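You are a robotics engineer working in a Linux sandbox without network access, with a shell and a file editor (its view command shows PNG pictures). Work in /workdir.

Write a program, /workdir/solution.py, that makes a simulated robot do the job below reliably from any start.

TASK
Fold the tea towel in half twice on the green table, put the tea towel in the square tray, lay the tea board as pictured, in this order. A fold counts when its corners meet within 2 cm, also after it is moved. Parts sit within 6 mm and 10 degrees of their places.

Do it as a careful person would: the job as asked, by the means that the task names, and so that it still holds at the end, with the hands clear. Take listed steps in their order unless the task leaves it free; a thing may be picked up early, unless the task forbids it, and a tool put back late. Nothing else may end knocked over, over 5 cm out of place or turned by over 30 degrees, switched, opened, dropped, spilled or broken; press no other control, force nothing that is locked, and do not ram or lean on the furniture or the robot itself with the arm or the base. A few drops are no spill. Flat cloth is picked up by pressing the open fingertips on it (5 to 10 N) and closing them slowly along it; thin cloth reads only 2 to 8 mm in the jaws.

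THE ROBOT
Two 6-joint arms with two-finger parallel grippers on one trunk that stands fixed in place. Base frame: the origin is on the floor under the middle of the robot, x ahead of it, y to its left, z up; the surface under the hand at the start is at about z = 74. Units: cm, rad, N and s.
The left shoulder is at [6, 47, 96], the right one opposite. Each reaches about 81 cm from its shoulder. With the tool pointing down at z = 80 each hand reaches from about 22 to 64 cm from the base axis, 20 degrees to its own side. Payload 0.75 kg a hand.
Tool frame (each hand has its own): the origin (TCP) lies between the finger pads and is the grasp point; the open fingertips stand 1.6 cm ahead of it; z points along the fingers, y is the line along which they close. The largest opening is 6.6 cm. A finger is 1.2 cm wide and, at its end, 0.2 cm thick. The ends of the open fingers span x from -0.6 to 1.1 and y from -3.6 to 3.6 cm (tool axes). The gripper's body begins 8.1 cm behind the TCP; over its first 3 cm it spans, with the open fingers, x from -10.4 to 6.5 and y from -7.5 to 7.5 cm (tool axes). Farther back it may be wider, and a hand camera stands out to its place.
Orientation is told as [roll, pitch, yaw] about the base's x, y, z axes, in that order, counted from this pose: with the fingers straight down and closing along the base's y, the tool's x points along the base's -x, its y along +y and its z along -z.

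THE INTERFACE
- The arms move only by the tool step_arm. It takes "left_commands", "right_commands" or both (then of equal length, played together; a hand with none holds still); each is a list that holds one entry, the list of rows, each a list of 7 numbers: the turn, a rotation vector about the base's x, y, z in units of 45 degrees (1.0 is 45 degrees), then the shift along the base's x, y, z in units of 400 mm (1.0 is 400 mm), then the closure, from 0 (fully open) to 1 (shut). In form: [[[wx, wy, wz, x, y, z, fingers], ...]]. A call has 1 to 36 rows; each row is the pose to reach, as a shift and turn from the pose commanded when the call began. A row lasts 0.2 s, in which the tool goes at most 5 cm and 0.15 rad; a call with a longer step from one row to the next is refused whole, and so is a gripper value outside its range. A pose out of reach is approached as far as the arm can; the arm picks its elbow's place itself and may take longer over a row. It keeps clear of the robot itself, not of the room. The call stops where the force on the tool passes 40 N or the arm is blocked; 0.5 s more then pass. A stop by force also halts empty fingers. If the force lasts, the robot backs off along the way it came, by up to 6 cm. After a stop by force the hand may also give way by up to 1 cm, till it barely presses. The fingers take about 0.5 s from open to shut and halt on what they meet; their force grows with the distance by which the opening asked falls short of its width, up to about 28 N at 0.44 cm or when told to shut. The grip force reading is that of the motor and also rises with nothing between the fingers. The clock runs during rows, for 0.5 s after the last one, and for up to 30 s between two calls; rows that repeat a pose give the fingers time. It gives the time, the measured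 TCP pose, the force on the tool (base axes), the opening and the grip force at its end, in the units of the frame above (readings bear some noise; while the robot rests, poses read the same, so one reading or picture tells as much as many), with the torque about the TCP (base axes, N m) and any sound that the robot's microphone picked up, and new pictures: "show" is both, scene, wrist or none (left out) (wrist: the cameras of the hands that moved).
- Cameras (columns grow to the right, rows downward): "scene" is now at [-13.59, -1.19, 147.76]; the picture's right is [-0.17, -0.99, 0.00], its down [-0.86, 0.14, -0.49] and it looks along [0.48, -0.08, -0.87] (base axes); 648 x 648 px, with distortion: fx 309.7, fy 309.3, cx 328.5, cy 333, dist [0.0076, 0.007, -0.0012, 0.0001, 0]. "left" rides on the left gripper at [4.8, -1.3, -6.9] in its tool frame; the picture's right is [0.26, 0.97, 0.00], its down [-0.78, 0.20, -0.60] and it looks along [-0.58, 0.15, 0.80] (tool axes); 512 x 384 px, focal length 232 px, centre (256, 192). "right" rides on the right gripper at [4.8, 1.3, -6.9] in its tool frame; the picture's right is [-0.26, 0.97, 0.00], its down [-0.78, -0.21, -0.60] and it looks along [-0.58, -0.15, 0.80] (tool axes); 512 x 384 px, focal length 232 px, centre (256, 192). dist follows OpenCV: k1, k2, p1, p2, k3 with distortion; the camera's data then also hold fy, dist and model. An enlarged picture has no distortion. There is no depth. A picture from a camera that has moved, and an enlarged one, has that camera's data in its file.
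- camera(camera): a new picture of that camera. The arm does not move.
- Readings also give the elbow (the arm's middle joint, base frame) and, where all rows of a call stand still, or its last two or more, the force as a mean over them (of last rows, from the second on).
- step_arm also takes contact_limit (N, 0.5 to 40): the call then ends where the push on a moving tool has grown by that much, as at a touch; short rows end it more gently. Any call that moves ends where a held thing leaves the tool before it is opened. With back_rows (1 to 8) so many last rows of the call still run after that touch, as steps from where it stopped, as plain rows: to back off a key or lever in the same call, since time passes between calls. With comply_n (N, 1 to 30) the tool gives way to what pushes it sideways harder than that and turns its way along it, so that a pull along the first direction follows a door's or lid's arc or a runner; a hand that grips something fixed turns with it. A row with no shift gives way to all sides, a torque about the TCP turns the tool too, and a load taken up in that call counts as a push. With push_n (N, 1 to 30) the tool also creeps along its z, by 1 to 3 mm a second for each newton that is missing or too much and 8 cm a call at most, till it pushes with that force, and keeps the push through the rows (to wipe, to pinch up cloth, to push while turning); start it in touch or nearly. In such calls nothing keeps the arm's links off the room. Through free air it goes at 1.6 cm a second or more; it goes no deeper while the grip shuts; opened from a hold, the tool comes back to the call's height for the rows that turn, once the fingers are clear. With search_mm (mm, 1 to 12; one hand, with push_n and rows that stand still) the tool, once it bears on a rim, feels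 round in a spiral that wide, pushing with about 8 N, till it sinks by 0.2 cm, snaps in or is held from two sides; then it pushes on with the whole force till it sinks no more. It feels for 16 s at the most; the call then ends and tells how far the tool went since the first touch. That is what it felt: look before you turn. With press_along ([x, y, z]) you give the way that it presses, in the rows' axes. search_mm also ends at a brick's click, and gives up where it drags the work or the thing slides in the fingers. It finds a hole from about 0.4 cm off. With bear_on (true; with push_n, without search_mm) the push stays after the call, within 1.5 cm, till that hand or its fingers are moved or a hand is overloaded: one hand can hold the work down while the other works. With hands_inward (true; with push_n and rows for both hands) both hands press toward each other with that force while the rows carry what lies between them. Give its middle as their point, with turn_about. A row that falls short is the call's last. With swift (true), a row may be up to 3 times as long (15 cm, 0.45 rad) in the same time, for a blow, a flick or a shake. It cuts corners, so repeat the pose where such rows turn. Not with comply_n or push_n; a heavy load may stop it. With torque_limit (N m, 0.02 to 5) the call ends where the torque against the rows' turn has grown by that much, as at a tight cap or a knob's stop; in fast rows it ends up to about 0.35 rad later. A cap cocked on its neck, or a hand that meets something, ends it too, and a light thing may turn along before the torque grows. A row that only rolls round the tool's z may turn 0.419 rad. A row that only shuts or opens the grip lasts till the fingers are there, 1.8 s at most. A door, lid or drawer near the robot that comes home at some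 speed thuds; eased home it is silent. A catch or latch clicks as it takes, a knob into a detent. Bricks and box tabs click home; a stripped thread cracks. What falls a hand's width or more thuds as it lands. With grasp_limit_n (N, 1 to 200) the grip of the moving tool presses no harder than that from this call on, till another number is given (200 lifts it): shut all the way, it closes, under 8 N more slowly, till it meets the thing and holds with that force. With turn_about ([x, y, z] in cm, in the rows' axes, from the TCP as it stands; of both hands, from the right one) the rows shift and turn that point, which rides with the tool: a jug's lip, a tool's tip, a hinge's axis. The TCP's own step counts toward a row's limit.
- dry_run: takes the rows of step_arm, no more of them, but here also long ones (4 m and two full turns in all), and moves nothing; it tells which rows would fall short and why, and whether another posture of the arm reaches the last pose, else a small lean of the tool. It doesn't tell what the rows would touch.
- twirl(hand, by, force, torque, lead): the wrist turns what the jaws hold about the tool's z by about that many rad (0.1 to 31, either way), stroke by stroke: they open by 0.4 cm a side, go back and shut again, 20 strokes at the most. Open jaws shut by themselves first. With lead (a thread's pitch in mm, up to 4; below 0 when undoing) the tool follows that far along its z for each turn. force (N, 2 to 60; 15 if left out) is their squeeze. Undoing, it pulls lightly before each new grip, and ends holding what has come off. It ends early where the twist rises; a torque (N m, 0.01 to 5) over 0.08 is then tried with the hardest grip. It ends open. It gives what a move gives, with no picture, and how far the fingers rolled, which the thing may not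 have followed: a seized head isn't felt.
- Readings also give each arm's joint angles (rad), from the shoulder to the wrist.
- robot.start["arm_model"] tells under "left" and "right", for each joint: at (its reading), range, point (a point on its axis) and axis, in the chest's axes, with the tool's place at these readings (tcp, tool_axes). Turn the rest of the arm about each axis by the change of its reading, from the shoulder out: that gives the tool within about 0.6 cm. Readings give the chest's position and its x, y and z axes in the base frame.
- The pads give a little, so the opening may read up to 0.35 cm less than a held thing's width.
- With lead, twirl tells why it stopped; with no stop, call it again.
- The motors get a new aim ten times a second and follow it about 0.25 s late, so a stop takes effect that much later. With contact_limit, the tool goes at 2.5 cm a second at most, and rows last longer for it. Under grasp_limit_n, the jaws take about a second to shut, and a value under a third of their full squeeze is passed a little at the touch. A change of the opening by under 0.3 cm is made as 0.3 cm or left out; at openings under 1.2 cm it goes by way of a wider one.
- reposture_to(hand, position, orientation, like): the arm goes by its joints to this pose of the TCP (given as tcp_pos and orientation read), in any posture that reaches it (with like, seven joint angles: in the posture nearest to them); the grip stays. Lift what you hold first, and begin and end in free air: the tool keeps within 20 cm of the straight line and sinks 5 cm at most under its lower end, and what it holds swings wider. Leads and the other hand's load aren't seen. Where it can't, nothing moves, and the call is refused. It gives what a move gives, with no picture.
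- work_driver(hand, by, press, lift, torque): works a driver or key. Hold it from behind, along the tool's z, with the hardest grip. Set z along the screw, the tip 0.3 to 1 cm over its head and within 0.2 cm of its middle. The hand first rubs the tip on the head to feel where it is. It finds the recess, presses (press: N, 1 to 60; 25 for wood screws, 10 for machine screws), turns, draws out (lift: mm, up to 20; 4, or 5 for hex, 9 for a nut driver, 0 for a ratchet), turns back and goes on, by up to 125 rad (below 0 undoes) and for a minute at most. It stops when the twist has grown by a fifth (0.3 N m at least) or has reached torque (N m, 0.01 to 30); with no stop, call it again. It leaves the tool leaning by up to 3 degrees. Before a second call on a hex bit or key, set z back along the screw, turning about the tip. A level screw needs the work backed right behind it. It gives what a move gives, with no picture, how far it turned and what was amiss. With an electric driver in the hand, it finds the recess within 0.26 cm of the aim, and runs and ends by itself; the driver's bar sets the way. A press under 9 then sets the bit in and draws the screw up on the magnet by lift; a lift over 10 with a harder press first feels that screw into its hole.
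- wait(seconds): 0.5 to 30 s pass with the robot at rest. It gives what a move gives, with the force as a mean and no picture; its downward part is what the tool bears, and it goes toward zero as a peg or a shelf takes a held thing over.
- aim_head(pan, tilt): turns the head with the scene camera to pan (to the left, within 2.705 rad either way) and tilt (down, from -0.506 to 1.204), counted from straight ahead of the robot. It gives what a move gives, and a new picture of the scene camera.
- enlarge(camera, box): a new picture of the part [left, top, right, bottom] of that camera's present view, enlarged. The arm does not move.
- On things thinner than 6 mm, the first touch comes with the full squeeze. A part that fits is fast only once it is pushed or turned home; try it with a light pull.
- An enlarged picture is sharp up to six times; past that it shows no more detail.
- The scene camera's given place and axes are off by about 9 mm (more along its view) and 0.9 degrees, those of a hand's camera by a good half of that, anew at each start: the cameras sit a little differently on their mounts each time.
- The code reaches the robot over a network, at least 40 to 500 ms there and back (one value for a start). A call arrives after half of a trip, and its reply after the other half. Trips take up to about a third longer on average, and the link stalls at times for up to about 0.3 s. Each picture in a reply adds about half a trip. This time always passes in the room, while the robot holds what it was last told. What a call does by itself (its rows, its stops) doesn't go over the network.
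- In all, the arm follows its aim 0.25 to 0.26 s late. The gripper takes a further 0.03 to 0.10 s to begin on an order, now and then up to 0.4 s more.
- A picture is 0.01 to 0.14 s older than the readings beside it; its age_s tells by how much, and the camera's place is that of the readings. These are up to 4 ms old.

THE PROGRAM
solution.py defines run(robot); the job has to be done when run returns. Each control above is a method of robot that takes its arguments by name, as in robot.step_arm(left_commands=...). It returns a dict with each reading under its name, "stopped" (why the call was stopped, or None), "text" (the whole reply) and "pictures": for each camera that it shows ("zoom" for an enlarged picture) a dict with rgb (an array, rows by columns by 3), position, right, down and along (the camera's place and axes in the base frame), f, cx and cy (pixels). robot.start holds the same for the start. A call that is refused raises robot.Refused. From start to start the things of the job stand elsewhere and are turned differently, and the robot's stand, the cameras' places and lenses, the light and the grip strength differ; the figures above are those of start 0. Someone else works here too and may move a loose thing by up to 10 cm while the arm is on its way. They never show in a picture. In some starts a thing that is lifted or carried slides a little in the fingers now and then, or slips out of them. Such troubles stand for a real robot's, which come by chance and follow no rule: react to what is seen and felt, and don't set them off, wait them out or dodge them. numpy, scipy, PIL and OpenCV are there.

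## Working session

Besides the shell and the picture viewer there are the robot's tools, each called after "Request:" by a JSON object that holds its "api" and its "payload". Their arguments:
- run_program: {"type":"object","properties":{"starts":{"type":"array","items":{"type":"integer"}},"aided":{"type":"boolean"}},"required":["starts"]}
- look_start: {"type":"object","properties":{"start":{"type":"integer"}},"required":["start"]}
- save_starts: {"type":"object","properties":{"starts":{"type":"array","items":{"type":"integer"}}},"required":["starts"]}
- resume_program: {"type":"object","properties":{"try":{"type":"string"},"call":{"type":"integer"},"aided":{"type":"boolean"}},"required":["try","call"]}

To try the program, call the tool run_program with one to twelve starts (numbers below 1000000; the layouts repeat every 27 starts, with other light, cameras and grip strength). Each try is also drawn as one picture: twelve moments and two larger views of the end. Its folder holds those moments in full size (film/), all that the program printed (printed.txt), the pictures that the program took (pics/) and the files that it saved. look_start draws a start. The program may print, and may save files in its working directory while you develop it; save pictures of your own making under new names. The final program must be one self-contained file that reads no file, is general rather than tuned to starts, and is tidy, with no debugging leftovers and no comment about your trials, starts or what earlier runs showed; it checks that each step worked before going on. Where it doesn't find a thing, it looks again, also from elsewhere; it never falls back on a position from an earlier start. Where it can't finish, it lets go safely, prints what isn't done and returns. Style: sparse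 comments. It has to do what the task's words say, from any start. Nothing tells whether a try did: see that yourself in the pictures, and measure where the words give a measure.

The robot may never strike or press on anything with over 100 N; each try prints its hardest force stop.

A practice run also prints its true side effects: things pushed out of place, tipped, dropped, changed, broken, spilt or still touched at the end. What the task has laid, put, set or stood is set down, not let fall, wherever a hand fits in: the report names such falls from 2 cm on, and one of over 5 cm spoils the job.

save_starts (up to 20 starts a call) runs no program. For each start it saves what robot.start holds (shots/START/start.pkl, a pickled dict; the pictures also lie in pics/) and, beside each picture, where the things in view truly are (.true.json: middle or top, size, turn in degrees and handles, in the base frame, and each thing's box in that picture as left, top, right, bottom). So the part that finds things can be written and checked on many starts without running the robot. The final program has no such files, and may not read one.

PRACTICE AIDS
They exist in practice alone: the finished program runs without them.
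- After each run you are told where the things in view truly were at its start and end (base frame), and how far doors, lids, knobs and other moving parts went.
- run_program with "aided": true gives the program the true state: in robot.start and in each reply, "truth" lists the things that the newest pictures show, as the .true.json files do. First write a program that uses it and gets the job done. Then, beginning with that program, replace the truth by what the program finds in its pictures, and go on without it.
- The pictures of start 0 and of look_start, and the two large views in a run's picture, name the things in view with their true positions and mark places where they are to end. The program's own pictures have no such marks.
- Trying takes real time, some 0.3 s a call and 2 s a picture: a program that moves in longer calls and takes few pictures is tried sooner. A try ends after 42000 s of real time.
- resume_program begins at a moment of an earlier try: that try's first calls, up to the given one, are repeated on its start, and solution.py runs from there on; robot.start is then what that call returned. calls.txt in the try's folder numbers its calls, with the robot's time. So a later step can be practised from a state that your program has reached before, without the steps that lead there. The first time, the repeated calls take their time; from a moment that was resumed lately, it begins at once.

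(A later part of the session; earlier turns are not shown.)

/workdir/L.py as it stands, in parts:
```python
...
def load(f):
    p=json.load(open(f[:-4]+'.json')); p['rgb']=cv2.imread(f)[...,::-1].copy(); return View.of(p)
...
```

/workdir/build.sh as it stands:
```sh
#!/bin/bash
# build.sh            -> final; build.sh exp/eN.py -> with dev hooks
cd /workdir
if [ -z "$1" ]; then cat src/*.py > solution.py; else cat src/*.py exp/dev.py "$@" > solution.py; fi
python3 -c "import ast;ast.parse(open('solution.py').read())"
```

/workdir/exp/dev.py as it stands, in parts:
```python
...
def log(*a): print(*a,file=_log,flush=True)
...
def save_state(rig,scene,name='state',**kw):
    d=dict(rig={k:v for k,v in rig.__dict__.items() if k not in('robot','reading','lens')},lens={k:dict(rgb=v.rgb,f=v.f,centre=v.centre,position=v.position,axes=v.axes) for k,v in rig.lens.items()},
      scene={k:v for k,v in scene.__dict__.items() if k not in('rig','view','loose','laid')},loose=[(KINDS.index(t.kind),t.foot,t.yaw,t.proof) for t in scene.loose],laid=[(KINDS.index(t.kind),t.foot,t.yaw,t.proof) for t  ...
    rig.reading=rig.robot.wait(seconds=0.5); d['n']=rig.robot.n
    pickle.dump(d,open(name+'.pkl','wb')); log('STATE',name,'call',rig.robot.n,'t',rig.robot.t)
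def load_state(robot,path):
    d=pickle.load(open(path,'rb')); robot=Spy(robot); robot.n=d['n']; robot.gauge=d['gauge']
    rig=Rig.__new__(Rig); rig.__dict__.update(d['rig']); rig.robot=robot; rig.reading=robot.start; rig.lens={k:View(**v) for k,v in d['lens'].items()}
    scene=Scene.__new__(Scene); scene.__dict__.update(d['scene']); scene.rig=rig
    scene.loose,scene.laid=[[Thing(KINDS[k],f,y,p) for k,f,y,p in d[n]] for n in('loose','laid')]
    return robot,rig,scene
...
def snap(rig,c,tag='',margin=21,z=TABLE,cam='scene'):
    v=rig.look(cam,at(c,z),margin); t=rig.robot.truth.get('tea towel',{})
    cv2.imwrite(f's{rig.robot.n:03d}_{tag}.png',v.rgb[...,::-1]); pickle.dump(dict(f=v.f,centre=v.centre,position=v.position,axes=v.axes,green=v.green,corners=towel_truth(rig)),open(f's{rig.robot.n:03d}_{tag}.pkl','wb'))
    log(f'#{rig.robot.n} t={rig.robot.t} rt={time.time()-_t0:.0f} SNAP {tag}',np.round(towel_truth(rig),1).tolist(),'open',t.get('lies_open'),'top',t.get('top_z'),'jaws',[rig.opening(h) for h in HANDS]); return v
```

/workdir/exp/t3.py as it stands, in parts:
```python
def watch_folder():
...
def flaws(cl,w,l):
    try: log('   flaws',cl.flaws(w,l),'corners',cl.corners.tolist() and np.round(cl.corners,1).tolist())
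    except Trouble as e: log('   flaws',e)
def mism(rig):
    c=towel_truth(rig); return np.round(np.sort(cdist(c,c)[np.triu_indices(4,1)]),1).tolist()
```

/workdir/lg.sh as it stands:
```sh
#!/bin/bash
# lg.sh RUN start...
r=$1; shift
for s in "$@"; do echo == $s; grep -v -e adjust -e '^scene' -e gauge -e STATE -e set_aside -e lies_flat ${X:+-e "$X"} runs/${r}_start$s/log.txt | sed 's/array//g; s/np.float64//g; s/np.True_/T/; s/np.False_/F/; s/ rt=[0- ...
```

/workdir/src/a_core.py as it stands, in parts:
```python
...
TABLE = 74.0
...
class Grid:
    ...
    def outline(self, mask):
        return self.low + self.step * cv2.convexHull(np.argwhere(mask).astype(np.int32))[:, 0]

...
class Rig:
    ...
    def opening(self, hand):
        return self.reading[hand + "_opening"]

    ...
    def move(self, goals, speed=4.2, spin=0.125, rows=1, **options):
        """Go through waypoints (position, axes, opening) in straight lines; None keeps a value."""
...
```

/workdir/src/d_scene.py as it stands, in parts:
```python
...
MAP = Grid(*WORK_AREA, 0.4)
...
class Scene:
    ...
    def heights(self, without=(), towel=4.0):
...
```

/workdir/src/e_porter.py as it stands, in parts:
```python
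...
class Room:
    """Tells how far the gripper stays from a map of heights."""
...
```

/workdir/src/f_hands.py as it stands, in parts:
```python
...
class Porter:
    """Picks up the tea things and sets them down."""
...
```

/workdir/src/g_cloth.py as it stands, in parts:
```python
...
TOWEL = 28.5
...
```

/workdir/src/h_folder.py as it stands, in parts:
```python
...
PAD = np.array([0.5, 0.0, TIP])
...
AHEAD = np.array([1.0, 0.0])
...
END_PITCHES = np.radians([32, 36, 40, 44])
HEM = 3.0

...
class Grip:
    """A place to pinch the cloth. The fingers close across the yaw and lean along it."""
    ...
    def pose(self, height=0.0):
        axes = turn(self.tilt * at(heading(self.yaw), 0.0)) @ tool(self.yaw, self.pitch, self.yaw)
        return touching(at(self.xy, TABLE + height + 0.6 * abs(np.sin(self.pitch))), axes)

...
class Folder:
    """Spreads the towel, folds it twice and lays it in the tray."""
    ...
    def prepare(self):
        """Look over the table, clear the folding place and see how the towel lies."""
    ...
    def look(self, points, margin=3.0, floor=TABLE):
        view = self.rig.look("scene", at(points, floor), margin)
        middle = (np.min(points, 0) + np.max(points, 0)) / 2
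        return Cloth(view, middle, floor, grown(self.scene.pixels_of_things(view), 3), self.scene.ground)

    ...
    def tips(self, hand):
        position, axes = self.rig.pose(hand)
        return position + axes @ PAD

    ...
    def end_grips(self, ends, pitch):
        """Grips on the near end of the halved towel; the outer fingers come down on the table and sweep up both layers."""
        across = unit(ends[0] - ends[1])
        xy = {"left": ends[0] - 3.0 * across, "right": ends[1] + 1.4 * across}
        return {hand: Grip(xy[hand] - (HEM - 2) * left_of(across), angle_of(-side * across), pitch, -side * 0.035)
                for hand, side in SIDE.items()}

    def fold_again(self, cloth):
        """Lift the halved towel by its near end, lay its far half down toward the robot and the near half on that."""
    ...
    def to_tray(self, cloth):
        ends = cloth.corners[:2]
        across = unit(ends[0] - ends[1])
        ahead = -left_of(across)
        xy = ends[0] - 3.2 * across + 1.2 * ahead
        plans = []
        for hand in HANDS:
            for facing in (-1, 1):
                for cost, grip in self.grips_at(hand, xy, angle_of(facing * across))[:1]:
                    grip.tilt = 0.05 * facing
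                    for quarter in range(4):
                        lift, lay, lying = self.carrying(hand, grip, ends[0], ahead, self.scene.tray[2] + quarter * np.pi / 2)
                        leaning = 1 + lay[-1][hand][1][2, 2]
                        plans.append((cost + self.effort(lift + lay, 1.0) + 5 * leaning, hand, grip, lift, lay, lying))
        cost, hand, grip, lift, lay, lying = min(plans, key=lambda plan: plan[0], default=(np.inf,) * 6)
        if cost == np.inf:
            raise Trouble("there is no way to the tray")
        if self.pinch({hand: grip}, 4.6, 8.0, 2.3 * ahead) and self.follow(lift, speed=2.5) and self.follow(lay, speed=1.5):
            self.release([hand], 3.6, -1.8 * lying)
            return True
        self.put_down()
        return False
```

```bash
cd /workdir; cat src/e_porter.py src/f_hands.py
```

```text
# ---------------------------------------------------------------- planning grasps and ways

LEANS = np.radians([0, 10, 20, 30, 38, 45, 50, 55, 60])
YAWS = np.radians(np.arange(0, 360, 10))


@cache
def gripper_points(opening):
    """Points on the gripper's hull in tool axes, each with how far it lies behind the fingertips."""
    points = [[x, side * (opening / 2 + y), TIP - back] for back in (0, 0.7, 1.4, 2.2, 3.5, 5, 6.5, 8) for side in (1, -1)
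              for x in (-0.6 - 0.1 * back, 0, 0.6 + 0.22 * back) for y in (0, 0.3 + 0.33 * back)]
    points += [[x, y, -6.4] for x in (3.0, 6.5) for y in (-3.5, 0, 3.5)]
    points += [[x, y, z] for x in (-3.5, 0, 3.5) for y in (-7.5, -5.2, 5.2, 7.5) for z in (-8.1, -12)]
    points += [[x, y, z] for z, back in ((-8.1, -10.4), (-10.7, -10.4), (-13.3, -12.3), (-16, -12.3))
               for x in np.linspace(back, 6.5, 8) for y in (-3.3, 0, 3.3)]
    points += [[x, y, z] for x in (-5, 0, 5) for y in (-4, 0, 4) for z in (-19, -22.5)]
    return np.array(points), np.minimum(TIP - np.array(points)[:, 2], 9)


class Room:
    """Tells how far the gripper stays from a map of heights."""

    def __init__(self, heights):
        self.levels = TABLE + np.r_[np.arange(0, 10, 0.25), 20]
        self.gaps = np.stack([MAP.distance_to(heights > level + 0.01) for level in self.levels]) - MAP.step / 2

    def spare(self, position, axes, opening):
        points, back = gripper_points(opening)
        points = position + points @ axes.T
        level = np.searchsorted(self.levels, points[:, 2] + 0.05 - 0.1 * back) - 1
        gaps = self.gaps[(np.maximum(level, 0), *MAP.index(points))]
        return np.where((level < 0) & (back > 2), -1, gaps - 0.08 * back).min()


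def grasp_pose(thing, lean, yaw):
    kind, axes = thing.kind, tool(yaw, lean, yaw)
    height = kind.grip + (0.1 if kind is POT else 0.3) * np.sin(lean)
    return thing.foot + height * UP + (kind.depth - TIP) * axes[:, 2], axes


def grasp_costs(hand, thing, room):
    """What each grasp costs, by lean and by yaw from the thing's own; infinite if blocked or out of reach."""
    costs = np.full((len(LEANS), len(YAWS)), np.inf)
    distance = norm((thing.foot - SHOULDER[hand])[:2])
    off = np.abs(wrap(thing.yaw + YAWS - bearing(hand, thing.foot)))
    for row, lean in enumerate(LEANS):
        near_enough = np.hypot(distance - 22 * np.sin(lean) * np.cos(off), 20 * np.sin(lean) * np.sin(off)) < 60
        for column in np.flatnonzero(near_enough & (off < (1.5 if row else 2.7))):
            position, axes = grasp_pose(thing, lean, thing.yaw + YAWS[column])
            spare = room.spare(position, axes, thing.kind.jaws())
            effort = strain(hand, position, axes) if spare > 0.1 else 1
            if effort < 1:
                costs[row, column] = 1.5 * effort ** 2 + 3 * max(0, 1 - spare) + 0.15 * off[column]
    return costs + LEANS[:, None] * (1.5 if thing.kind in (CUP, INFUSER, LID) else 2.5)


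@dataclass
class Plan:
    cost: float
    hand: str
    lean: float
    taking: float   # the hand's yaw from the thing's own, where it is taken and where it is set down
    setting: float


def best_plan(kind, taking, setting):
    """Join the grasp costs of both hands at two places. The pot keeps its yaw in the hand."""
    plans = []
    for hand in HANDS:
        if kind is POT:
            total = taking[hand] + setting[hand]
            row, first = np.unravel_index(np.argmin(total), total.shape)
            last = first
        else:
            total = taking[hand].min(1) + setting[hand].min(1)
            row = np.argmin(total)
            first, last = np.argmin(taking[hand][row]), np.argmin(setting[hand][row])
        plans.append(Plan(total.min(), hand, LEANS[row], YAWS[first], YAWS[last]))
    return min(plans, key=lambda plan: plan.cost)


def shortest_way(cost, start, end):
    """The cheapest way over the map, smoothed, in steps of about 1 cm."""
    cost = cost[::2, ::2]
    node = np.arange(cost.size).reshape(cost.shape)
    pairs = [(node[:-1], node[1:]), (node[:, :-1], node[:, 1:]), (node[:-1, :-1], node[1:, 1:]),
             (node[:-1, 1:], node[1:, :-1])]
    a, b = (np.concatenate([pair[k].ravel() for pair in pairs]) for k in (0, 1))
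    xy = MAP.xy[::2, ::2].reshape(-1, 2)
    graph = coo_matrix((norm(xy[a] - xy[b]) * (cost.flat[a] + cost.flat[b]), (a, b)), shape=(cost.size,) * 2)
    first, last = (np.argmin(norm(xy - point[:2])) for point in (start, end))
    onward = dijkstra(graph, directed=False, indices=last, return_predecessors=True)[1]
    nodes = [first]
    while nodes[-1] != last:
        nodes.append(onward[nodes[-1]])
    way = np.vstack([start[:2], xy[nodes][1:-1], end[:2]])
    straight = np.linspace(way[0], way[-1], len(way))
    way[1:-1] = (straight + ndimage.gaussian_filter1d(way - straight, 1.5, axis=0))[1:-1]
    return way


def carry_route(scene, thing, place, plan):
    """Waypoints that keep a held thing low, round what stands in the way where that is possible."""
    hand, kind = plan.hand, thing.kind
    heights = scene.heights([thing], towel=6.5).astype(np.float32)
    tall = heights > TABLE + 20
    heights[tall] = TABLE
    radius = norm(MAP.xy - SHOULDER[hand][:2])
    ends = [norm((end.foot - SHOULDER[hand])[:2]) for end in (thing, place)]
    awkward = np.maximum(radius - max(*ends, 55), 0) + np.maximum(min(*ends, 27 + 20 * np.sin(plan.lean)) - radius, 0)
    rise = cv2.dilate(heights, disc((kind.span + 2.4) / MAP.step)) - TABLE
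    awkward += 3 * np.maximum(13 - MAP.distance_to(tall), 0) + 2 * ~shrunk(scene.ground, 6)
    way = shortest_way(1 + 0.3 * rise ** 2 + 5 * awkward, thing.foot, place.foot)
    offs = [wrap(end.yaw + yaw - bearing(hand, end.foot)) for end, yaw in ((thing, plan.taking), (place, plan.setting))]
    count = int(max(len(way) / 3.2, abs(offs[1] - offs[0]) / 0.1)) + 2
    way = np.stack([np.interp(np.linspace(0, len(way) - 1, count), np.arange(len(way)), v) for v in way.T], 1)
    padded = cv2.dilate(heights, disc(1.2 / MAP.step))
    body = np.vstack([at(radius * CIRCLE[::4], 0.0) for radius in np.arange(0.1, kind.radius + 0.2, 0.7)])
    poses, needs = [], []
    for xy, off in zip(way, np.linspace(*offs, count)):
        yaw = bearing(hand, xy) + off
        position, axes = grasp_pose(Thing(kind, at(xy, 0.0)), plan.lean, yaw)
        points = [at(xy, 0.0) + body, position + gripper_points(kind.width)[0] @ axes.T]
        for limb in POT_LIMBS if kind is POT else ():
            points.append(at(xy + limb[:, :1] * heading(yaw - plan.taking), limb[:, 1] - 0.8))
        points = np.vstack(points)
        poses.append((position, axes))
        needs.append(np.max(padded[MAP.index(points)] - points[:, 2]) + 1.7)
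    needs = ndimage.maximum_filter1d(needs, 3)
    needs = np.max([need - 2.5 * np.abs(np.arange(count) - k) for k, need in enumerate(needs)], 0)
    return [(position + need * UP, axes, None) for (position, axes), need in zip(poses, needs)]


# ---------------------------------------------------------------- moving the tea things

CRUISE = TABLE + 13.5
LOOK_BACK = 6.5


def other(hand):
    return HANDS[1 - HANDS.index(hand)]


class Porter:
    """Picks up the tea things and sets them down."""

    def __init__(self, rig, scene):
        self.rig, self.scene = rig, scene

    def options(self, thing, place, room=None):
        """Grasp costs for a thing as if it stood at a place."""
        under = [laid for laid in self.scene.laid if norm((laid.foot - place.foot)[:2]) < 1.5]
        room = room or Room(self.scene.heights([thing, *under]))
        return {hand: grasp_costs(hand, place, room) for hand in HANDS}

    def free_spots(self, thing, cost, count):
        """The best places for a thing on the bare table, by a map of costs."""
        span = thing.kind.span
        gap = MAP.distance_to(self.scene.heights([thing]) > TABLE) - span
        cost = cost + 4 * np.maximum(2.6 - gap, 0) ** 2
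        cost[(gap < 1.4) | (MAP.distance_to(~self.scene.ground) < thing.kind.radius + 2.8)] = np.inf
        for _ in range(count):
            if cost.min() == np.inf:
                return
            xy = MAP.peak(-cost)
            yield Thing(thing.kind, at(xy, TABLE), thing.yaw)
            cost[norm(MAP.xy - xy) < 3.5] = np.inf

    def stepping_stones(self, thing, taking, setting):
        """Stops on the table on the way to a place, each with the cost of the whole way and the plan to get there."""
        room = Room(self.scene.heights([thing]))
        takers = [hand for hand in HANDS if np.isfinite(taking[hand]).any()]
        if not takers:
            return
        far = [np.min([norm(MAP.xy - SHOULDER[hand][:2]) for hand in hands], 0) for hands in (takers, ["right"])]
        cost = sum(np.abs(np.clip(reach, 40, 54) - reach) for reach in far) + 0.05 * norm(MAP.xy - thing.foot[:2])
        for spot in self.free_spots(thing, cost, 10):
            there = self.options(thing, spot, room)
            for steps in range(0, len(YAWS), 2) if thing.kind is POT else [0]:
                turned = {hand: np.roll(costs, -steps, 1) for hand, costs in there.items()}
                first, second = best_plan(thing.kind, taking, turned), best_plan(thing.kind, turned, setting)
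                stop = Thing(thing.kind, spot.foot, spot.yaw + YAWS[steps])
                yield first.cost + second.cost + 0.03 * norm(spot.foot - thing.foot) + 1.0, stop, first

    def workable(self, thing, place, plan):
        return plan.cost < np.inf and all(strain(plan.hand, position, axes) < 1.1
                                          for position, axes, _ in carry_route(self.scene, thing, place, plan))

    def next_leg(self, thing, place):
        """Where a thing goes next on its way to a place, and by which plan; None if there is no way."""
        taking, setting = self.options(thing, thing), self.options(thing, place)
        direct = best_plan(thing.kind, taking, setting)
        if direct.cost < 3.5 and self.workable(thing, place, direct):
            return place, direct
        legs = [(direct.cost, place, direct), *self.stepping_stones(thing, taking, setting)]
        for cost, stop, plan in sorted(legs, key=lambda leg: leg[0])[:60]:
            if cost < np.inf and self.workable(thing, stop, plan):
                return stop, plan
        return None

    def fly(self, hand, position, axes, opening):
        """Bring an empty hand to a pose from above, with the other hand out of the way."""
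        rig = self.rig
        if norm(rig.position(other(hand)) - PARK[other(hand)]) > 5:
            rig.park([other(hand)])
        here, top = rig.position(hand), max(CRUISE, position[2] + 1.5)
        way = [(at(here, top), None, None)] if here[2] < top - 1 else []
        rig.move({hand: way + [(at(position, top), axes, opening), (position, None, None)]})

    def observe(self, hand, thing):
        """A thing as the hand's camera sees it near where it should be, or None."""
        kind = thing.kind
        view = self.rig.look(hand, thing.foot + kind.rims[0][1] * UP, kind.span + 1.5)
        foot, proof = fit_rims(view, kind, thing.foot, 1.2)
        return Thing(kind, foot, pot_yaw(view, foot) if kind is POT else 0.0, proof) if proof > 0.55 else None

    def approach(self, hand, position, axes, back, entry, tolerance):
        """Come to a pose against the direction back, lined up before the last stretch, the entry."""
        rig = self.rig
        for attempt in range(3):
            for gap in (1.3, 0.7, 0.3):
                if rig.go(hand, position + (entry + gap) * back, axes, rows=2, speed=2.0):
                    return False
                error = rig.position(hand) - position - (entry + gap) * back
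                lined_up = norm(np.cross(error, back)) < tolerance * (1 + attempt / 2 + (gap < 0.5) / 2)
                if lined_up and gap < 1 and abs(error @ back) < 0.25:
                    break
            if lined_up:
                break
            rig.go(hand, position + (entry + 2.2) * back, axes)
        else:
            return False
        for gap in (entry / 2, 0.0) if entry > 2 else (0.0,):
            if rig.go(hand, position + gap * back, axes, rows=2, speed=0.7):
                return False
        if (rig.position(hand) - position) @ back > 0.15:
            rig.go(hand, position, axes)
        return abs((rig.position(hand) - position) @ back) < 0.45

    def let_go(self, hand, kind):
        position, axes = self.rig.pose(hand)
        self.rig.move({hand: [(None, None, kind.jaws(0.6))] * 2 + [
            (position - 2 * axes[:, 2], None, None), (position - LOOK_BACK * axes[:, 2], None, kind.jaws())]}, rows=2)

    def holds(self, hand, kind):
        return -0.75 < self.rig.opening(hand) - kind.width < 0.45

    def take(self, thing, plan):
        rig, hand, kind = self.rig, plan.hand, thing.kind
        yaw = thing.yaw + plan.taking
        position, axes = grasp_pose(thing, plan.lean, yaw)
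        self.fly(hand, position - LOOK_BACK * axes[:, 2], axes, kind.jaws())
        seen = self.observe(hand, thing)
        if seen is None:
            return False
        thing.foot = seen.foot
        position, axes = grasp_pose(thing, plan.lean, yaw)
        entry = kind.height - kind.grip + kind.depth + kind.radius * np.sin(plan.lean) / 2
        if self.approach(hand, position, axes, -axes[:, 2], entry, 0.2):
            rig.move({hand: [(None, None, kind.width + 1.0 if kind is POT else 0.0)] * 2}, grasp_limit_n=20)
            if self.holds(hand, kind):
                return True
        self.let_go(hand, kind)
        return False

    def in_hand(self, hand, kind, foot):
        """Where a held thing's foot really is, given where it should be."""
        view = self.rig.look(hand, foot + kind.rims[0][1] * UP, kind.rims[0][0] + 1.0)
        seen, proof = fit_rims(view, kind, foot, 0.7)
        return seen if proof > 0.4 else foot

    def carry(self, thing, place, plan):
        """Take a thing to a place. Tells whether it was seen there in the end; the scene is kept up to date."""
        rig, hand, kind = self.rig, plan.hand, thing.kind
        if not self.take(thing, plan):
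            return False
        position, axes = rig.pose(hand)
        offset = axes.T @ (thing.foot - position) * [1, 0, 1]
        seated = place.foot[2] > TABLE
        entry, drop = kind.sink * seated, 0.6 * (kind is INFUSER and seated)
        route = carry_route(self.scene, thing, place, plan)
        goal, axes = grasp_pose(place, plan.lean, place.yaw + plan.setting)
        hover = goal + (entry + 2.2) * UP
        route += [(at(hover, max(hover[2] + 0.8, route[-1][0][2])), None, None), (hover, None, None)]
        done = not rig.move({hand: route[:1] + route}, speed=3.4) and self.holds(hand, kind)
        if done:
            if seated:
                position, held = rig.pose(hand)
                offset = held.T @ (self.in_hand(hand, kind, position + held @ offset) - position)
            goal = place.foot + drop * UP - axes @ offset
            done = self.approach(hand, goal, axes, UP, entry - drop, 0.12 if seated else 0.6)
        self.let_go(hand, kind)
        seen = self.observe(hand, place) if done else None
        if seen is not None:
            thing.foot, thing.yaw = seen.foot, seen.yaw
        return seen is not None

    def bring(self, thing, place):
        """Carry a thing to a place, by stops on the table if need be."""
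        for _ in range(4):
            leg = self.next_leg(thing, place)
            if leg is None or not self.carry(thing, *leg):
                return False
            if leg[0] is place:
                return True
        return False

    def ease(self, thing):
        return min(costs.min() for costs in self.options(thing, thing).values())

    def set_aside(self, thing, keep_out):
        """Move a thing to a free spot of the table outside an area."""
        taking, room = self.options(thing, thing), Room(self.scene.heights([thing]))
        takers = [hand for hand in HANDS if np.isfinite(taking[hand]).any()]
        if not takers:
            return False
        reach = np.min([norm(MAP.xy - SHOULDER[hand][:2]) for hand in takers], 0)
        margin = MAP.distance_to(keep_out) - thing.kind.span
        cost = np.abs(np.clip(reach, 28, 56) - reach) + 0.05 * norm(MAP.xy - thing.foot[:2]) + np.maximum(4 - margin, 0)
        legs = []
        for rank, spot in enumerate(self.free_spots(thing, np.where(margin > 0.5, cost, np.inf), 10)):
            plan = best_plan(thing.kind, taking, self.options(thing, spot, room))
            legs.append((plan.cost + 0.3 * rank, spot, plan))
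        for _, spot, plan in sorted(legs, key=lambda leg: leg[0]):
            if self.workable(thing, spot, plan):
                return self.carry(thing, spot, plan)
        return False

    def make_way(self, thing):
        """Move the nearest neighbour that can be taken away from a thing that cannot."""
        for neighbour in sorted(self.scene.loose, key=lambda near: norm(near.foot - thing.foot))[1:4]:
            if self.ease(neighbour) < np.inf:
                return self.set_aside(neighbour, norm(MAP.xy - thing.foot[:2]) < 13)
        return False

    def clear(self, area):
        """Take the tea things off an area of the table."""
        for _ in range(16):
            gap = MAP.distance_to(area)
            inside = [thing for thing in self.scene.loose if gap[MAP.index(thing.foot)] < thing.kind.span - 0.3]
            if not inside:
                return
            thing = min(inside, key=self.ease)
            if self.ease(thing) < np.inf:
                self.set_aside(thing, area)
            elif not self.make_way(thing):
                return
            self.scene.survey()

    def search(self):
        """Look over the table with the hands' cameras for things that the head does not see."""
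        for hand, side in (("right", -1), ("left", 1)):
            for x, y in ((30, 22), (30, 52), (48, 50), (48, 20), (36, 0)):
                if not any(self.scene.missing(kind) for kind in KINDS):
                    return
                position = np.array([x, side * y, TABLE + 27])
                self.fly(hand, position, facing(position, at([x + 18, side * y], TABLE), 0.65, 0.0), JAW)
                view = self.rig.calibrated(hand, self.rig.raw_look(hand, position - 27 * UP, 60))
                self.scene.spot(view, [x - 5, side * y - 22], [x + 38, side * y + 22])

    def lay(self, kind, place_now):
        """Put a thing of a kind in its place on the board, and see that it sits there."""
        scene = self.scene
        for _ in range(7):
            scene.survey()
            if not any(thing.kind is kind for thing in scene.loose):
                self.search()
            place = place_now()
            choice = [(self.ease(thing) + 0.03 * norm(thing.foot - place.foot), thing)
                      for thing in scene.loose if thing.kind is kind]
            if not choice:
                continue
            cost, thing = min(choice, key=lambda entry: entry[0])
            if cost == np.inf:
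                self.make_way(thing)
                continue
            for slack in (1.0, 1.3, 1.6):
                if not self.bring(thing, place):
                    break
                if norm((thing.foot - place.foot)[:2]) < 0.25 * slack and abs(wrap(thing.yaw - place.yaw)) < 0.08 * slack:
                    scene.loose.remove(thing)
                    scene.laid.append(thing)
                    return thing
        raise Trouble(f"a {kind.name} could not be put in its place")

    def lay_board(self):
        scene = self.scene
        rings = sorted(STAND_RINGS, key=lambda ring: -norm(on_board(scene.board, ring) - SHOULDER["right"][:2]))
        stands = [self.lay(STAND, lambda: Thing(STAND, at(on_board(scene.board, ring), DECK))) for ring in rings]
        for stand in stands:
            self.lay(CUP, lambda: Thing(CUP, stand.foot + 0.8 * UP))
        pot = self.lay(POT, lambda: Thing(POT, at(on_board(scene.board, POT_RING), DECK), scene.board[2]))
        self.lay(INFUSER, lambda: Thing(INFUSER, pot.foot + 2.25 * UP))
        self.lay(LID, lambda: Thing(LID, pot.foot + 5.3 * UP))
```

```bash
cd /workdir; ./lg.sh 026 14 15; grep STATE runs/026_start14/log.txt runs/026_start15/log.txt; cat exp/t2.py; cat L.py
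```

```text
== 14
zone [43.2 0. ]
#74 t=105.5 SNAP [[44.7, 4.7, 0.1], [45.7, -7.1, 0.1], [57.1, -11.8, 0.1], [58.5, 6.2, 0.1]] top 79.5
 flaws (([-17.77, -0.8 , -2.03, -12.36]), (5.556870451879047), (12.504162106979585)) corners [[43.1, 1.2], [44.0, -9.5], [70.4, -18.0], [58.6, 5.7]]
 plan 17.9 (1, F)
#80 t=118.1 pinch True [('left', ([55.3 , 2.48]), 298, 36, 'tip-aim', ([ 0.37, -0.32, 0.3 ]), 0.22), ('right', ([ 54.61, -10.82]), 60, 36, 'tip-aim', ([0.69, 0.24, 0.41]), 0.16)]
#81-82 t=124.3 stretch -> None
 span 13.9 [[12.2, -9.5, 3.2], [9.9, 8.2, 3.3]]
#91 t=140.4 SNAP [[34.3, 14.4, 0.2], [33.0, -13.9, 0.9], [57.8, -11.9, 0.1], [55.6, 9.8, 0.1]] top 77.9
 flaws (([-0.73, -2.5 , -7.93, -3.64]), (2.2697157852185366), (1.2108048791146253)) corners [[33.4, 14.4], [32.2, -13.4], [58.1, -11.0], [57.8, 9.6]]
 plan 33.0 (-1, F)
#97 t=159.1 pinch True [('left', ([35.78, 9.72]), -100, 22, 'tip-aim', ([ 0.43, -0.61, 0.25]), 0.23), ('right', ([34.67, -9.49]), 95, 12, 'tip-aim', ([-0.13, 0.22, 0.27]), 0.63)]
#98-99 t=164.7 stretch -> None
 span 19.7 [[12.1, -10.5, 3.7], [5.5, 5.2, -0.7]]
#108 t=179.8 SNAP [[28.0, 14.1, 0.7], [28.2, -13.4, 0.3], [56.4, -11.8, 0.1], [51.7, 15.2, 0.1]] top 76.2
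 flaws (([-1.05, 0.24, -0.34, -1.39]), (1.7544968405148944), (1.3619442963141886)) corners [[27.3, 13.5], [28.2, -13.9], [56.9, -12.3], [54.4, 15.8]]
 plan 33.8 (-1, F)
#114 t=197.8 pinch True [('left', ([30.31, 9.03]), -106, 30, 'tip-aim', ([ 0.04, -0.38, 0.3 ]), 0.65), ('right', ([30.11, -9.74]), 89, 12, 'tip-aim', ([0.16, 0.2 , 0.27]), 0.59)]
#115-116 t=203.7 stretch -> None
 span 19.2 [[7.2, -5.9, 3.9], [-8.9, -5.9, -3.6]]
#125 t=223.4 SNAP [[27.3, 13.9, 0.2], [27.4, -13.5, 0.1], [54.6, -12.5, 0.1], [53.7, 15.5, 0.1]] top 76.6
 flaws (([ 0.18, -0.26, -0.38, -2.74]), (1.1206679614291482), (0.8859003277578554)) corners [[28.5, 14.6], [26.9, -14.0], [55.1, -12.7], [54.3, 15.4]]
 plan 33.4 (1, F)
#131 t=238.1 pinch True [('left', ([52.11, 10.99]), 278, 12, 'tip-aim', ([ 0.24, -0.27, 0.13]), 0.23), ('right', ([52.82, -8.72]), 97, 30, 'tip-aim', ([0.61, 0.59, 0.34]), 0.22)]
#132-133 t=243.9 stretch -> None
 span 19.8 [[6.9, -9.2, 3.9], [-6.9, -3.3, -2.0]]
#142 t=259.0 SNAP [[31.5, 16.5, 0.1], [29.7, -11.6, 0.2], [57.9, -13.4, 0.1], [58.7, 14.5, 0.1]] top 75.7
 flaws (([ 0.03, -0.51, -0.03, -0.63]), (0.4991139943430622), (0.5934196607360065)) corners [[31.8, 16.6], [29.8, -11.9], [57.7, -13.8], [59.6, 14.6]]
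#148 t=273.0 pinch True [('left', ([45.86, 14.1 ]), -94, 0, 'tip-aim', ([ 0.02, -0.18, 0.09]), 0.23), ('right', ([ 43.76, -11.31]), -94, 0, 'tip-aim', ([0.12, 0.12, 0.17]), 0.23)]
#143-154 t=292.0 fold_once -> True
#159 t=293.0 SNAP [[26.0, 4.9, 0.1], [54.6, 5.9, 0.1], [54.8, 6.3, 0.1], [26.3, 5.9, 0.1]] top 75.7
 flaws (([-14.18, 0.04, -14.24, 0.24]), (0.41626730046548266), (0.5957288817741432)) corners [[26.3, 6.3], [26.8, -8.0], [55.3, -8.0], [55.1, 6.3]]
 flaws (([0.07, 0.04, 0.01, 0.24]), (0.41626730046548266), (0.5957288817741432)) corners [[26.3, 6.3], [26.8, -8.0], [55.3, -8.0], [55.1, 6.3]]
#165 t=306.3 pinch True [('left', ([27.41, 3.35]), -88, 36, 'tip-aim', ([ 1.92, -0.61, 0.44]), 0.67), ('right', ([27.71, -6.57]), 92, 36, 'tip-aim', ([1.98, 0.77, 0.51]), 0.32)]
#168 t=315.0 SNAP [[37.0, -6.0, 2.8], [31.4, -7.3, 0.1], [27.7, 5.6, 0.9], [45.3, 3.9, 12.8]] top 88.5
#167-168 t=315.0 near_end [28.65 -0.84] -> ([28.83 -4.27],[-0.23 0.97])
#170 t=318.8 SNAP [[36.7, -5.9, 1.1], [31.4, -7.3, 0.1], [27.8, 5.7, 0.9], [32.8, 1.7, 4.3]] top 80.1
#169-170 t=318.8 near_end [28.83 -4.27] -> ([28.75 -4.05],[-0.13 0.99])
#160-174 t=328.1 fold_again -> True
#179 t=329.1 SNAP [[36.1, -6.7, 1.0], [31.3, -7.4, 0.1], [27.6, 5.7, 0.9], [29.3, 1.2, 0.3]] top 77.7
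 flaws (([ -9.54, -15.43, -10.29, -12.85]), (2.1057726342483734), (1.4144157864427274)) corners [[26.7, 5.7], [29.8, -13.0], [42.9, -13.7], [42.4, 4.5]]
 flaws (([ 4.71, -1.18, 3.96, 1.4 ]), (2.1057726342483734), (1.4144157864427274)) corners [[26.7, 5.7], [29.8, -13.0], [42.9, -13.7], [42.4, 4.5]]
#185 t=341.5 pinch True [('left', ([28.44, 2.71]), -81, 0, 'tip-aim', ([ 2.17, -0.32, 0.09]), 0.77)]
#180-190 t=359.8 to_tray -> True
#191 t=359.8 SNAP tray [[56.8, 19.8, 81.1], [65.9, 26.4, 75.8], [53.5, 39.7, 75.7], [67.0, 19.3, 74.1]] open 0.27 top 81.7 jaws [6.61, 6.5]
== 15
zone [44. 0.]
#91 t=142.9 SNAP [[50.1, 7.7, 0.1], [52.8, -0.0, 0.1], [60.9, -12.3, 0.1], [58.7, 7.1, 0.1]] top 79.3
 flaws (([-16.5 , -5.53, -13.93, -4.24]), (3.8893274911306053), (5.155502570793281)) corners [[49.9, 14.2], [44.3, 3.6], [60.2, -12.9], [68.7, -1.1]]
 plan 21.6 (1, F)
#97 t=162.3 pinch True [('left', ([53.2, 6.4]), 329, 22, 'tip-aim', ([ 0.75, -0.37, 0.28]), 0.18), ('right', ([61.48, -7.57]), 63, 42, 'tip-aim', ([0.52, 0.51, 0.52]), 0.46)]
#98-106 t=182.7 stretch -> None
 span 22.7 [[9.5, -8.4, 2.7], [11.3, 7.1, 3.5]]
#115 t=198.1 SNAP [[53.7, 14.3, 0.1], [35.6, 0.2, 0.3], [58.2, -16.1, 0.1], [46.1, 6.7, 0.1]] top 77.2
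 flaws (([ -1.24, 0.56, 2.6 , -13.91]), (3.7071563246368866), (4.374456040135559)) corners [[52.0, 22.6], [35.3, 1.0], [58.0, -17.2], [63.4, 13.5]]
 plan 33.6 (-1, T)
#126 t=234.0 pinch True [('left', ([39.93, -0.27]), -20, 30, 'tip-aim', ([ 0.59, -0.5 , 0.29]), 0.39), ('right', ([ 55.68, -12.5 ]), 175, -12, 'tip-aim', ([0.57, 0.89, 0.39]), 0.21)]
#136 t=255.3 SNAP [[55.9, 15.7, 0.1], [28.0, 14.0, 0.1], [29.4, -12.9, 0.2], [57.1, -12.5, 0.1]] top 75.4
 flaws (([-0.38, -1.08, -0.19, -0.17]), (1.3940187959110564), (0.938551368645828)) corners [[27.7, 13.8], [29.7, -14.2], [57.1, -12.7], [55.9, 15.6]]
 plan 33.8 (1, T)
#142 t=270.6 pinch True [('left', ([54. , 11.52]), 275, 22, 'tip-aim', ([ 0.09, -0.28, 0.23]), 0.18), ('right', ([54.8 , -8.25]), 95, 42, 'tip-aim', ([0.55, 0.35, 0.55]), 0.21)]
#152 t=290.1 SNAP [[58.3, 13.3, 0.6], [30.4, 12.5, 0.3], [31.6, -15.5, 0.1], [59.3, -13.6, 0.1]] top 75.0
 flaws (([ 0.04, -1.09, -0.48, -0.49]), (0.7427857204153612), (0.8491202596771223)) corners [[30.2, 12.4], [31.2, -16.2], [58.6, -14.6], [58.2, 13.4]]
#158 t=306.4 pinch True [('left', ([44.38, 11.37]), -89, 0, 'tip-aim', ([ 0.27, -0.26, 0.09]), 0.14), ('right', ([ 45.14, -13.89]), -89, 0, 'tip-aim', ([ 0.12, -0. , 0.26]), 0.23)]
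#153-164 t=326.4 fold_once -> True
#169 t=327.4 SNAP [[27.1, 6.0, 0.4], [27.4, 3.8, 0.1], [55.5, 5.1, 0.2], [55.6, 6.3, 0.1]] top 76.2
 flaws (([-13.88, 0.55, -14.34, 0.05]), (0.8735782991454194), (1.0674058903758252)) corners [[27.0, 6.6], [27.8, -8.0], [56.9, -7.8], [55.6, 6.3]]
 flaws (([ 0.37, 0.55, -0.09, 0.05]), (0.8735782991454194), (1.0674058903758252)) corners [[27.0, 6.6], [27.8, -8.0], [56.9, -7.8], [55.6, 6.3]]
#175 t=341.7 pinch True [('left', ([28.18, 3.62]), -87, 36, 'tip-aim', ([ 1.79, -0.58, 0.42]), 0.21), ('right', ([28.75, -6.58]), 93, 36, 'tip-aim', ([2.04, 0.66, 0.58]), 0.23)]
#178 t=350.5 SNAP [[46.4, 5.1, 11.9], [42.7, -3.5, 2.7], [28.1, -6.4, 0.1], [31.3, 2.4, 0.3]] top 88.1
#177-178 t=350.5 near_end [29.45 -0.74] -> ([ 31.18 -10.56],[-0.61 0.79])
#180 t=355.1 SNAP [[32.2, -2.5, 3.7], [43.1, -4.2, 1.7], [28.5, -7.2, 0.1], [31.3, 2.5, 0.3]] top 79.9
#179-180 t=355.1 near_end [ 31.18 -10.56] -> ([30.35 -9.13],[-0.35 0.94])
#170-184 t=365.2 fold_again -> True
#189 t=366.3 SNAP [[29.3, -3.3, 0.1], [41.8, -6.3, 2.0], [28.5, -7.1, 0.1], [32.2, 2.7, 0.3]] top 77.3
 flaws (([ -9.49, -10.99, -11.86, -13.74]), (2.876285576311217), (4.261375223546517)) corners [[29.6, 2.6], [29.2, -16.4], [46.4, -13.2], [44.3, 3.4]]
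 flaws (([4.76, 3.26, 2.39, 0.51]), (2.876285576311217), (4.261375223546517)) corners [[29.6, 2.6], [29.2, -16.4], [46.4, -13.2], [44.3, 3.4]]
#195 t=380.1 pinch False [('left', ([30.74, -0.64]), -91, 0, 'tip-aim', ([ 2.32, -0.64, 0.16]), 0.0)]
#195-198 t=386.9 put_down -> None
#190-198 t=386.9 to_tray -> False
#199 t=386.9 SNAP tray [[29.9, -3.1, 74.1], [42.5, -6.7, 75.8], [27.5, -5.8, 74.1], [33.2, 2.6, 74.4]] open 0.32 top 77.4 jaws [6.6, 6.6]
runs/026_start14/log.txt:STATE st1 call 75 t 108.4
runs/026_start14/log.txt:STATE st2 call 92 t 143.6
runs/026_start14/log.txt:STATE st3 call 109 t 182.9
runs/026_start14/log.txt:STATE st4 call 126 t 226.7
runs/026_start14/log.txt:STATE st5 call 143 t 262.4
runs/026_start14/log.txt:STATE st-9 call 160 t 296.3
runs/026_start14/log.txt:STATE st-8 call 180 t 332.5
runs/026_start15/log.txt:STATE st1 call 92 t 146.5
runs/026_start15/log.txt:STATE st2 call 116 t 201.7
runs/026_start15/log.txt:STATE st3 call 137 t 259.2
runs/026_start15/log.txt:STATE st4 call 153 t 293.9
runs/026_start15/log.txt:STATE st-9 call 170 t 331.2
runs/026_start15/log.txt:STATE st-8 call 190 t 369.9
S={'left':1,'right':-1}
_pinch=pinch
def pinch(rig,grips,width=3.5,push=6,shift={},rows=6):
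    _pinch(rig,grips,width,push,True,shift,rows)
    for k in range(3):
        bad={h:g for h,g in grips.items() if rig.opening(h)<.08}
        if not bad: return
        for h in bad: snap(rig,tips(rig,h),'miss',4,cam=h)
        rig.move({h:[(rig.position(h)+2.5*UP,None,None),(None,None,width)] for h in bad},rows=2)
        _pinch(rig,bad,width+.3*k,push+2,False,shift,8)
    raise Trouble('no grip')
def lean_for(hand,point,yaw,stretch=57.5):
    for lean in np.arange(0,1.2,0.02):
        a=tool(yaw,lean,bearing(hand,point))
        if norm(tcp(point,a)-HAND_LENGTH*a[:,2]-SHOULDER[hand])<stretch: break
    return a
def fold_h(rig,scene,x0=26.5,yc=-1,w=3.,iy=1.4):
    c=np.array([41,yc]); C=towel_truth(rig)[:,:2]; v=unit(C[0]-C[1]); u=np.array([v[1],-v[0]])
    M={'left':C[0]+14.25*unit(C[3]-C[0])-iy*v,'right':C[1]+14.25*unit(C[2]-C[1])+iy*v}
    y0=angle_of(-v); pinch(rig,{h:(M[h],tool(y0)) for h in S},w)
    m0=(M['left']+M['right'])/2; half=norm(M['left']-M['right'])/2-.15
    def W(h,m,ang,z):
        p=at(m-S[h]*half*heading(ang),TABLE+z); a=lean_for(h,p,ang); return (tcp(p,a),a,None)
    rig.move({h:[W(h,m0,y0,z) for z in (3,10,17,17)] for h in S},speed=2.5); snap(rig,c,'liftH')
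    E=lambda s:np.array([x0+14.25,yc+7.1-s])
    rig.move({h:[W(h,m0+(E(-2.5)-m0)*t,y0*(1-t),16) for t in (*np.linspace(0,1,10)[1:],1,1)] for h in S},speed=2.5,spin=.09); snap(rig,c,'turnH')
    rig.move({h:[W(h,E(s),0,z) for s,z in ((-1,13),(5,8.5),(10,4),(13.5,.8))] for h in S},speed=1.5); snap(rig,c,'laidH')
    unpinch(rig,S,w); rig.park(); snap(rig,c,'foldH')
def fold_z2(rig,scene,near,lean=0.68,w=4.,inside=3.,iy=1.5,x0=27.):
    """near: left and right ends of the near short edge"""
    v=unit(near[0]-near[1]); u=np.array([v[1],-v[0]]); mid=(near[0]+near[1])/2; half=norm(near[0]-near[1])/2-iy; c=mid+12*u
    A={h:turn(np.radians(2)*np.cross(at(u,0.),UP))@tool(angle_of(-s*v),lean,angle_of(-s*v)) for h,s in S.items()}
    G={h:(mid+s*half*v+(inside-w/2)*u,A[h]) for h,s in S.items()}
    pinch(rig,G,w,8,shift={h:w/2*u for h in S},rows=6); snap(rig,mid,'grip2',12)
    T={h:tips(rig,h) for h in S}; half=norm((T['left']-T['right'])[:2])/2-.1; L=25.5; log('half',half)
    P=lambda h,x,z:at(mid+x*u+S[h]*half*v,TABLE+z)
    steer(rig,{h:[P(h,4,4),P(h,13,20),P(h,13,L+5),P(h,-1,L+5),P(h,-1,L+5),P(h,-1,L+5)] for h in S},A,speed=2.5); snap(rig,mid,'hang2',20,TABLE+15)
    steer(rig,{h:[P(h,1+x,z) for x,z in((-2,L+1.5),(2,L-1.5),(9,L-6),(17,L-13))] for h in S},A,speed=2); snap(rig,c,'half2')
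    C=towel_truth(rig); B=C[np.argsort(C[:,2])[:2],:2].mean(0); side=np.sign((B-mid)@v); log('bottom',B,side)
    b=B-side*(half+iy)*v
    Q=lambda h,x,z:at(b+x*u+S[h]*half*v,TABLE+z)
    steer(rig,{h:[Q(h,x,z) for x,z in((13,8),(8,4),(inside+1,2),(inside,.9))] for h in S},A,speed=1.5); snap(rig,c,'over2')
    rig.move({h:[(rig.position(h)-at(u*w/2,0.),None,w)] for h in S},rows=4); snap(rig,c,'open2')
    rig.move({h:[(rig.position(h)+5*UP+at(S[h]*v*2,0.),None,None)] for h in S},rows=2); rig.park(); snap(rig,c,'fold2',15); return u,v
def ordered(rig):
    C=towel_truth(rig)[:,:2]; o=np.argsort(C[:,0]); n=o[:2][np.argsort(-C[o[:2],1])]; f=o[2:][np.argsort(C[o[2:],1])]; return C[np.r_[n,f]]
def repass(rig,scene,x0=28.5,yc=-1):
    c=np.array([42,yc]); C=ordered(rig); C={'left':C[0],'right':C[1]}
    ix,iy,yaw,lean,w=2.2,1.5,90,0.45,3.4
    A={h:tool(-s*np.radians(yaw),lean,-s*np.radians(yaw)) for h,s in S.items()}
    pinch(rig,{h:(C[h]+[ix,-s*iy],A[h]) for h,s in S.items()},w)
    half=norm((tips(rig,'left')-tips(rig,'right'))[:2])/2-.2; L=26; log('half',half)
    P=lambda h,x,z:np.array([x0+x,yc+S[h]*half,TABLE+z])
    steer(rig,{h:[tips(rig,h)+[1,0,4],P(h,12,20),P(h,12,L+5),P(h,-2,L+5),P(h,-2,L+5)] for h in S},A,speed=2.5); snap(rig,[x0,-1],'hang',22,TABLE+15)
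    for k in range(2): rig.reading=rig.robot.wait(seconds=1.5); snap(rig,[x0,-1],'hang',22,TABLE+15)
    steer(rig,{h:[P(h,x,z) for x,z in((-2,L+1.5),(2,L-1.5),(9,L-6),(17,L-13),(24,5),(26.5,.7))] for h in S},A,speed=2); snap(rig,c,'laid')
    unpinch(rig,S,w); rig.park(); snap(rig,c,'flat')
def fold_h(rig,scene,x0=28,yc=-1,w=3.,iy=1.4):
    c=np.array([41,yc]); C=ordered(rig); v=unit(C[0]-C[1]); u=np.array([v[1],-v[0]])
    M={'left':C[0]+14.25*unit(C[3]-C[0])-iy*v,'right':C[1]+14.25*unit(C[2]-C[1])+iy*v}
    y0=angle_of(-v); pinch(rig,{h:(M[h],tool(y0)) for h in S},w)
    m0=(M['left']+M['right'])/2; half=norm(M['left']-M['right'])/2-.15
    def W(h,m,ang,z):
        p=at(m-S[h]*half*heading(ang),TABLE+z); a=lean_for(h,p,ang); return (tcp(p,a),a,None)
    E=lambda s:np.array([x0+14.25,yc+7.1-s])
    rig.move({h:[W(h,m0,y0,z) for z in (3,10,16)]+[W(h,m0+(E(-2.5)-m0)*t,y0*(1-t),16) for t in (*np.linspace(0,1,10)[1:],1,1)] for h in S},speed=2.5,spin=.09)
    rig.move({h:[W(h,E(s),0,z) for s,z in ((-1,13),(5,8.5),(10,4),(13.5,.8))] for h in S},speed=1.5)
    unpinch(rig,S,w); rig.park(); snap(rig,c,'foldH')
def fold_z2(rig,scene,near,lean=0.62,w=3.4,inside=2.4,iy=1.5,rev=True):
    v=unit(near[0]-near[1]); u=np.array([v[1],-v[0]]); mid=(near[0]+near[1])/2; half=norm(near[0]-near[1])/2-iy; c=mid+10*u
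    A={h:turn(np.radians(2)*np.cross(at(u,0.),UP))@tool(angle_of(-s*v),lean,angle_of(-s*v)) for h,s in S.items()}
    G={h:(mid+s*(half+.4)*v+(inside-w/2)*u,A[h]) for h,s in S.items()}
    pinch(rig,G,w,8,shift={h:w/2*u for h in S},rows=6); snap(rig,mid,'grip2',10)
    T={h:tips(rig,h) for h in S}; half=norm((T['left']-T['right'])[:2])/2; L=28.5-inside; log('half',half)
    C=towel_truth(rig); far=np.argsort(C[:,0])[2:]; side=(C[far,:2].mean(0)-(T['left']+T['right'])[:2]/2)@v
    P=lambda h,x,z:at(mid+x*u+S[h]*half*v,TABLE+z)
    steer(rig,{h:[P(h,4,4),P(h,13,20),P(h,13,L+4),P(h,0,L+4),P(h,0,L+4),P(h,0,L+4)] for h in S},A,speed=2.5); snap(rig,mid,'hang2',20,TABLE+15)
    steer(rig,{h:[P(h,2+x,z) for x,z in((-2,L+1.5),(2,L-1.5),(9,L-6),(17,L-13))] for h in S},A,speed=2); snap(rig,c,'half2',15)
    Q=lambda h,x,z:at(towel_truth(rig)[far,:2].mean(0)-side*v+x*u+S[h]*half*v,TABLE+z)
    steer(rig,{h:[Q(h,x,z) for x,z in((14.5,10.5),(10.5,9),(7,6.5),(5,4))] for h in S},A,speed=1.5); snap(rig,c,'arc2',15)
    steer(rig,{h:[Q(h,x,z) for x,z in((inside+.3,2),(inside,1.5))] for h in S},A,speed=1.); snap(rig,c,'over2',15)
    steer(rig,{h:[Q(h,inside,1.1)] for h in S},A,speed=1.,rows=2); snap(rig,c,'down2',15); save_state(rig,scene,'down2',u=u,v=v)
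    rig.move({h:[(rig.position(h)-at(u*w/2,0.),None,w)] for h in S},rows=4); snap(rig,c,'open2',15)
    rig.move({h:[(rig.position(h)+5*UP+at(S[h]*v*2,0.),None,None)] for h in S},rows=2); rig.park(); snap(rig,c,'fold2',12); return u,v
def to_tray(rig,scene,corner,u,v,w=4.6,inside=3.4,iy=2.2):
    """corner stack at near-left; u inward from the near edge; v to the left"""
    h='left'; yaw=angle_of(-v); a=turn(np.radians(3)*np.cross(at(u,0.),UP))@tool(yaw)
    pinch(rig,{h:(corner-iy*v+(inside-w/2)*u,a)},w,8,shift={h:w/2*u},rows=6); T=tips(rig,h); snap(rig,T,'grip4',8)
    d=unit(u-.8*v)
    steer(rig,{h:[T+at(d,3.),T+at(5*d,11.),T+at(6*d,22.)]},{h:a},speed=2); snap(rig,T,'up4',14,TABLE+12)
    ty=wrap(4*scene.tray[2])/4; U=heading(ty); V=heading(ty+np.pi/2); D=unit(U-.8*V); end=scene.tray[:2]-(7.1-inside)*U+(7.1-iy)*V
    def Q(s,z):
        p=at(end+s*D,TRAY_FLOOR+z); a=lean_for(h,p,ty-np.pi/2); return tcp(p,a),a,None
    rig.move({h:[Q(16,22),Q(16,22),Q(16,22),Q(16,17)]},speed=2.5); snap(rig,scene.tray,'above',16,TABLE+6)
    rig.move({h:[Q(13,13.5),Q(8,9),Q(3,4),Q(0,1.2)]},speed=1.5); snap(rig,scene.tray,'in',16)
    rig.go(h,rig.position(h)-at(U*w/2,0.),None,w,rows=4); rig.go(h,rig.position(h)+8*UP); rig.park(); snap(rig,scene.tray,'tray',14)
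import glob,json,pickle,os
exec(''.join(open(f).read() for f in sorted(glob.glob('/workdir/src/*.py'))))
np.set_printoptions(linewidth=200,suppress=True,precision=2)
def load(f):
    p=json.load(open(f[:-4]+'.json')); p['rgb']=cv2.imread(f)[...,::-1].copy(); return View.of(p)
def save(f,rgb): cv2.imwrite(f,np.ascontiguousarray(rgb[...,::-1]))
def asview(d): return View(d['rgb'],d['f'],d['centre'],d['position'],d['axes'])
def rig_of(d):
    c=pickle.load(open(d+'/calib.pkl','rb')); r=Rig.__new__(Rig); r.errors=c['errors']; r.head_errors=c['head']; r.mount=c['mount']; r.green={k:load(d+f'/pics/000_{k}.png').table_colour() for k in ('scene','left','right')}; return r,c
def snapview(f):
    d=pickle.load(open(f[:-4]+'.pkl','rb')); v=View(cv2.imread(f)[...,::-1].copy(),d['f'],d['centre'],d['position'],d['axes'],d['green']); v.corners=d['corners']; return v
def top(v,c,half=19,step=.04,z=TABLE+.1,marks=()):
    g=Grid(np.array(c[:2])-half,np.array(c[:2])+half-step/2,step); im=np.ascontiguousarray(g.rectify(v,v.rgb,z))
    for k,p in enumerate(marks):
        i,j=g.index(p); cv2.circle(im,(int(j),int(i)),4,(255,0,0),1)
    return np.ascontiguousarray(im[::-1,::-1])
```

```bash
cd /workdir; sed -i 's/pitch, -side \* 0.035)/pitch, side * EDGE_TILT)/; s/grip.tilt = 0.05 \* facing/grip.tilt = -EDGE_TILT * facing/; s/^HEM = 3.0/HEM = 3.0\nEDGE_TILT = 0.09/' src/h_folder.py
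cat > exp/t4.py <<'E'
def resume(robot,path):
    d=pickle.load(open(path,'rb')); robot,rig,scene=load_state(robot,path); watch_folder()
    F=Folder.__new__(Folder); F.rig,F.scene,F.porter=rig,scene,Porter(rig,scene); F.place=d['place']; F.home=F.place-2.3*AHEAD; F.room=Room(scene.heights(towel=0))
    return robot,rig,scene,F
def fingers(rig,h):
    p,a=rig.pose(h); o=rig.opening(h)/2
    return np.round([p+a@(PAD+[0,s*o,0])-[0,0,TABLE] for s in (1,-1)],2).tolist()
E
cat > exp/e14.py <<'E'
SRC='/workdir/runs/026_start14/st-9.pkl'
def run(robot):
    robot,rig,scene,F=resume(robot,SRC)
    cl=F.look(MAP.outline(scene.towel))
    pr=F.press
    def press(g,p):
        r=pr(g,p); log('fingers',[fingers(rig,h) for h in g]); snap(rig,np.mean([x.xy for x in g.values()],0),'press',9); return r
    F.press=press
    pi=F.pinch
    def pinch(g,*a):
        r=pi(g,*a); c=np.mean([x.xy for x in g.values()],0); snap(rig,c,'pinched',9)
        P={h:rig.pose(h) for h in g}
        rig.move({h:[(P[h][0]+[1,0,2],None,None),(P[h][0]+[3,0,5],None,None)] for h in g},speed=2.5); snap(rig,c,'lifted',9); snap(rig,F.tips('left'),'wrist',6,F.tips('left')[2],'left')
        return r
    F.pinch=pinch
    try:
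        if F.fold_again(cl):
            cl=F.prepare(); flaws(cl,TOWEL/2,TOWEL/2); print('fold2',mism(rig)); save_state(rig,scene,'f2',place=F.place)
            F.to_tray(cl); snap(rig,scene.tray[:2],'tray',14); print('tray',mism(rig))
    except Trouble as e: print('trouble',e)
    except Exception: log(traceback.format_exc()); print('crash')
E
./build.sh exp/t3.py exp/t4.py exp/e14.py; python3 - <<'E'
from L import *
for s in (1,-1):
    g=Grip(np.array([27,0.]),-s*np.pi/2,0.6,s*.09); p,a=g.pose(); print([p+a@(PAD+[0,k*2,0]) for k in (1,-1)])
E
```

```text
[array([28.99,  0.  , 74.52]), array([25.01, -0.  , 74.16])]
[array([25.01,  0.  , 74.16]), array([28.99, -0.  , 74.52])]
```

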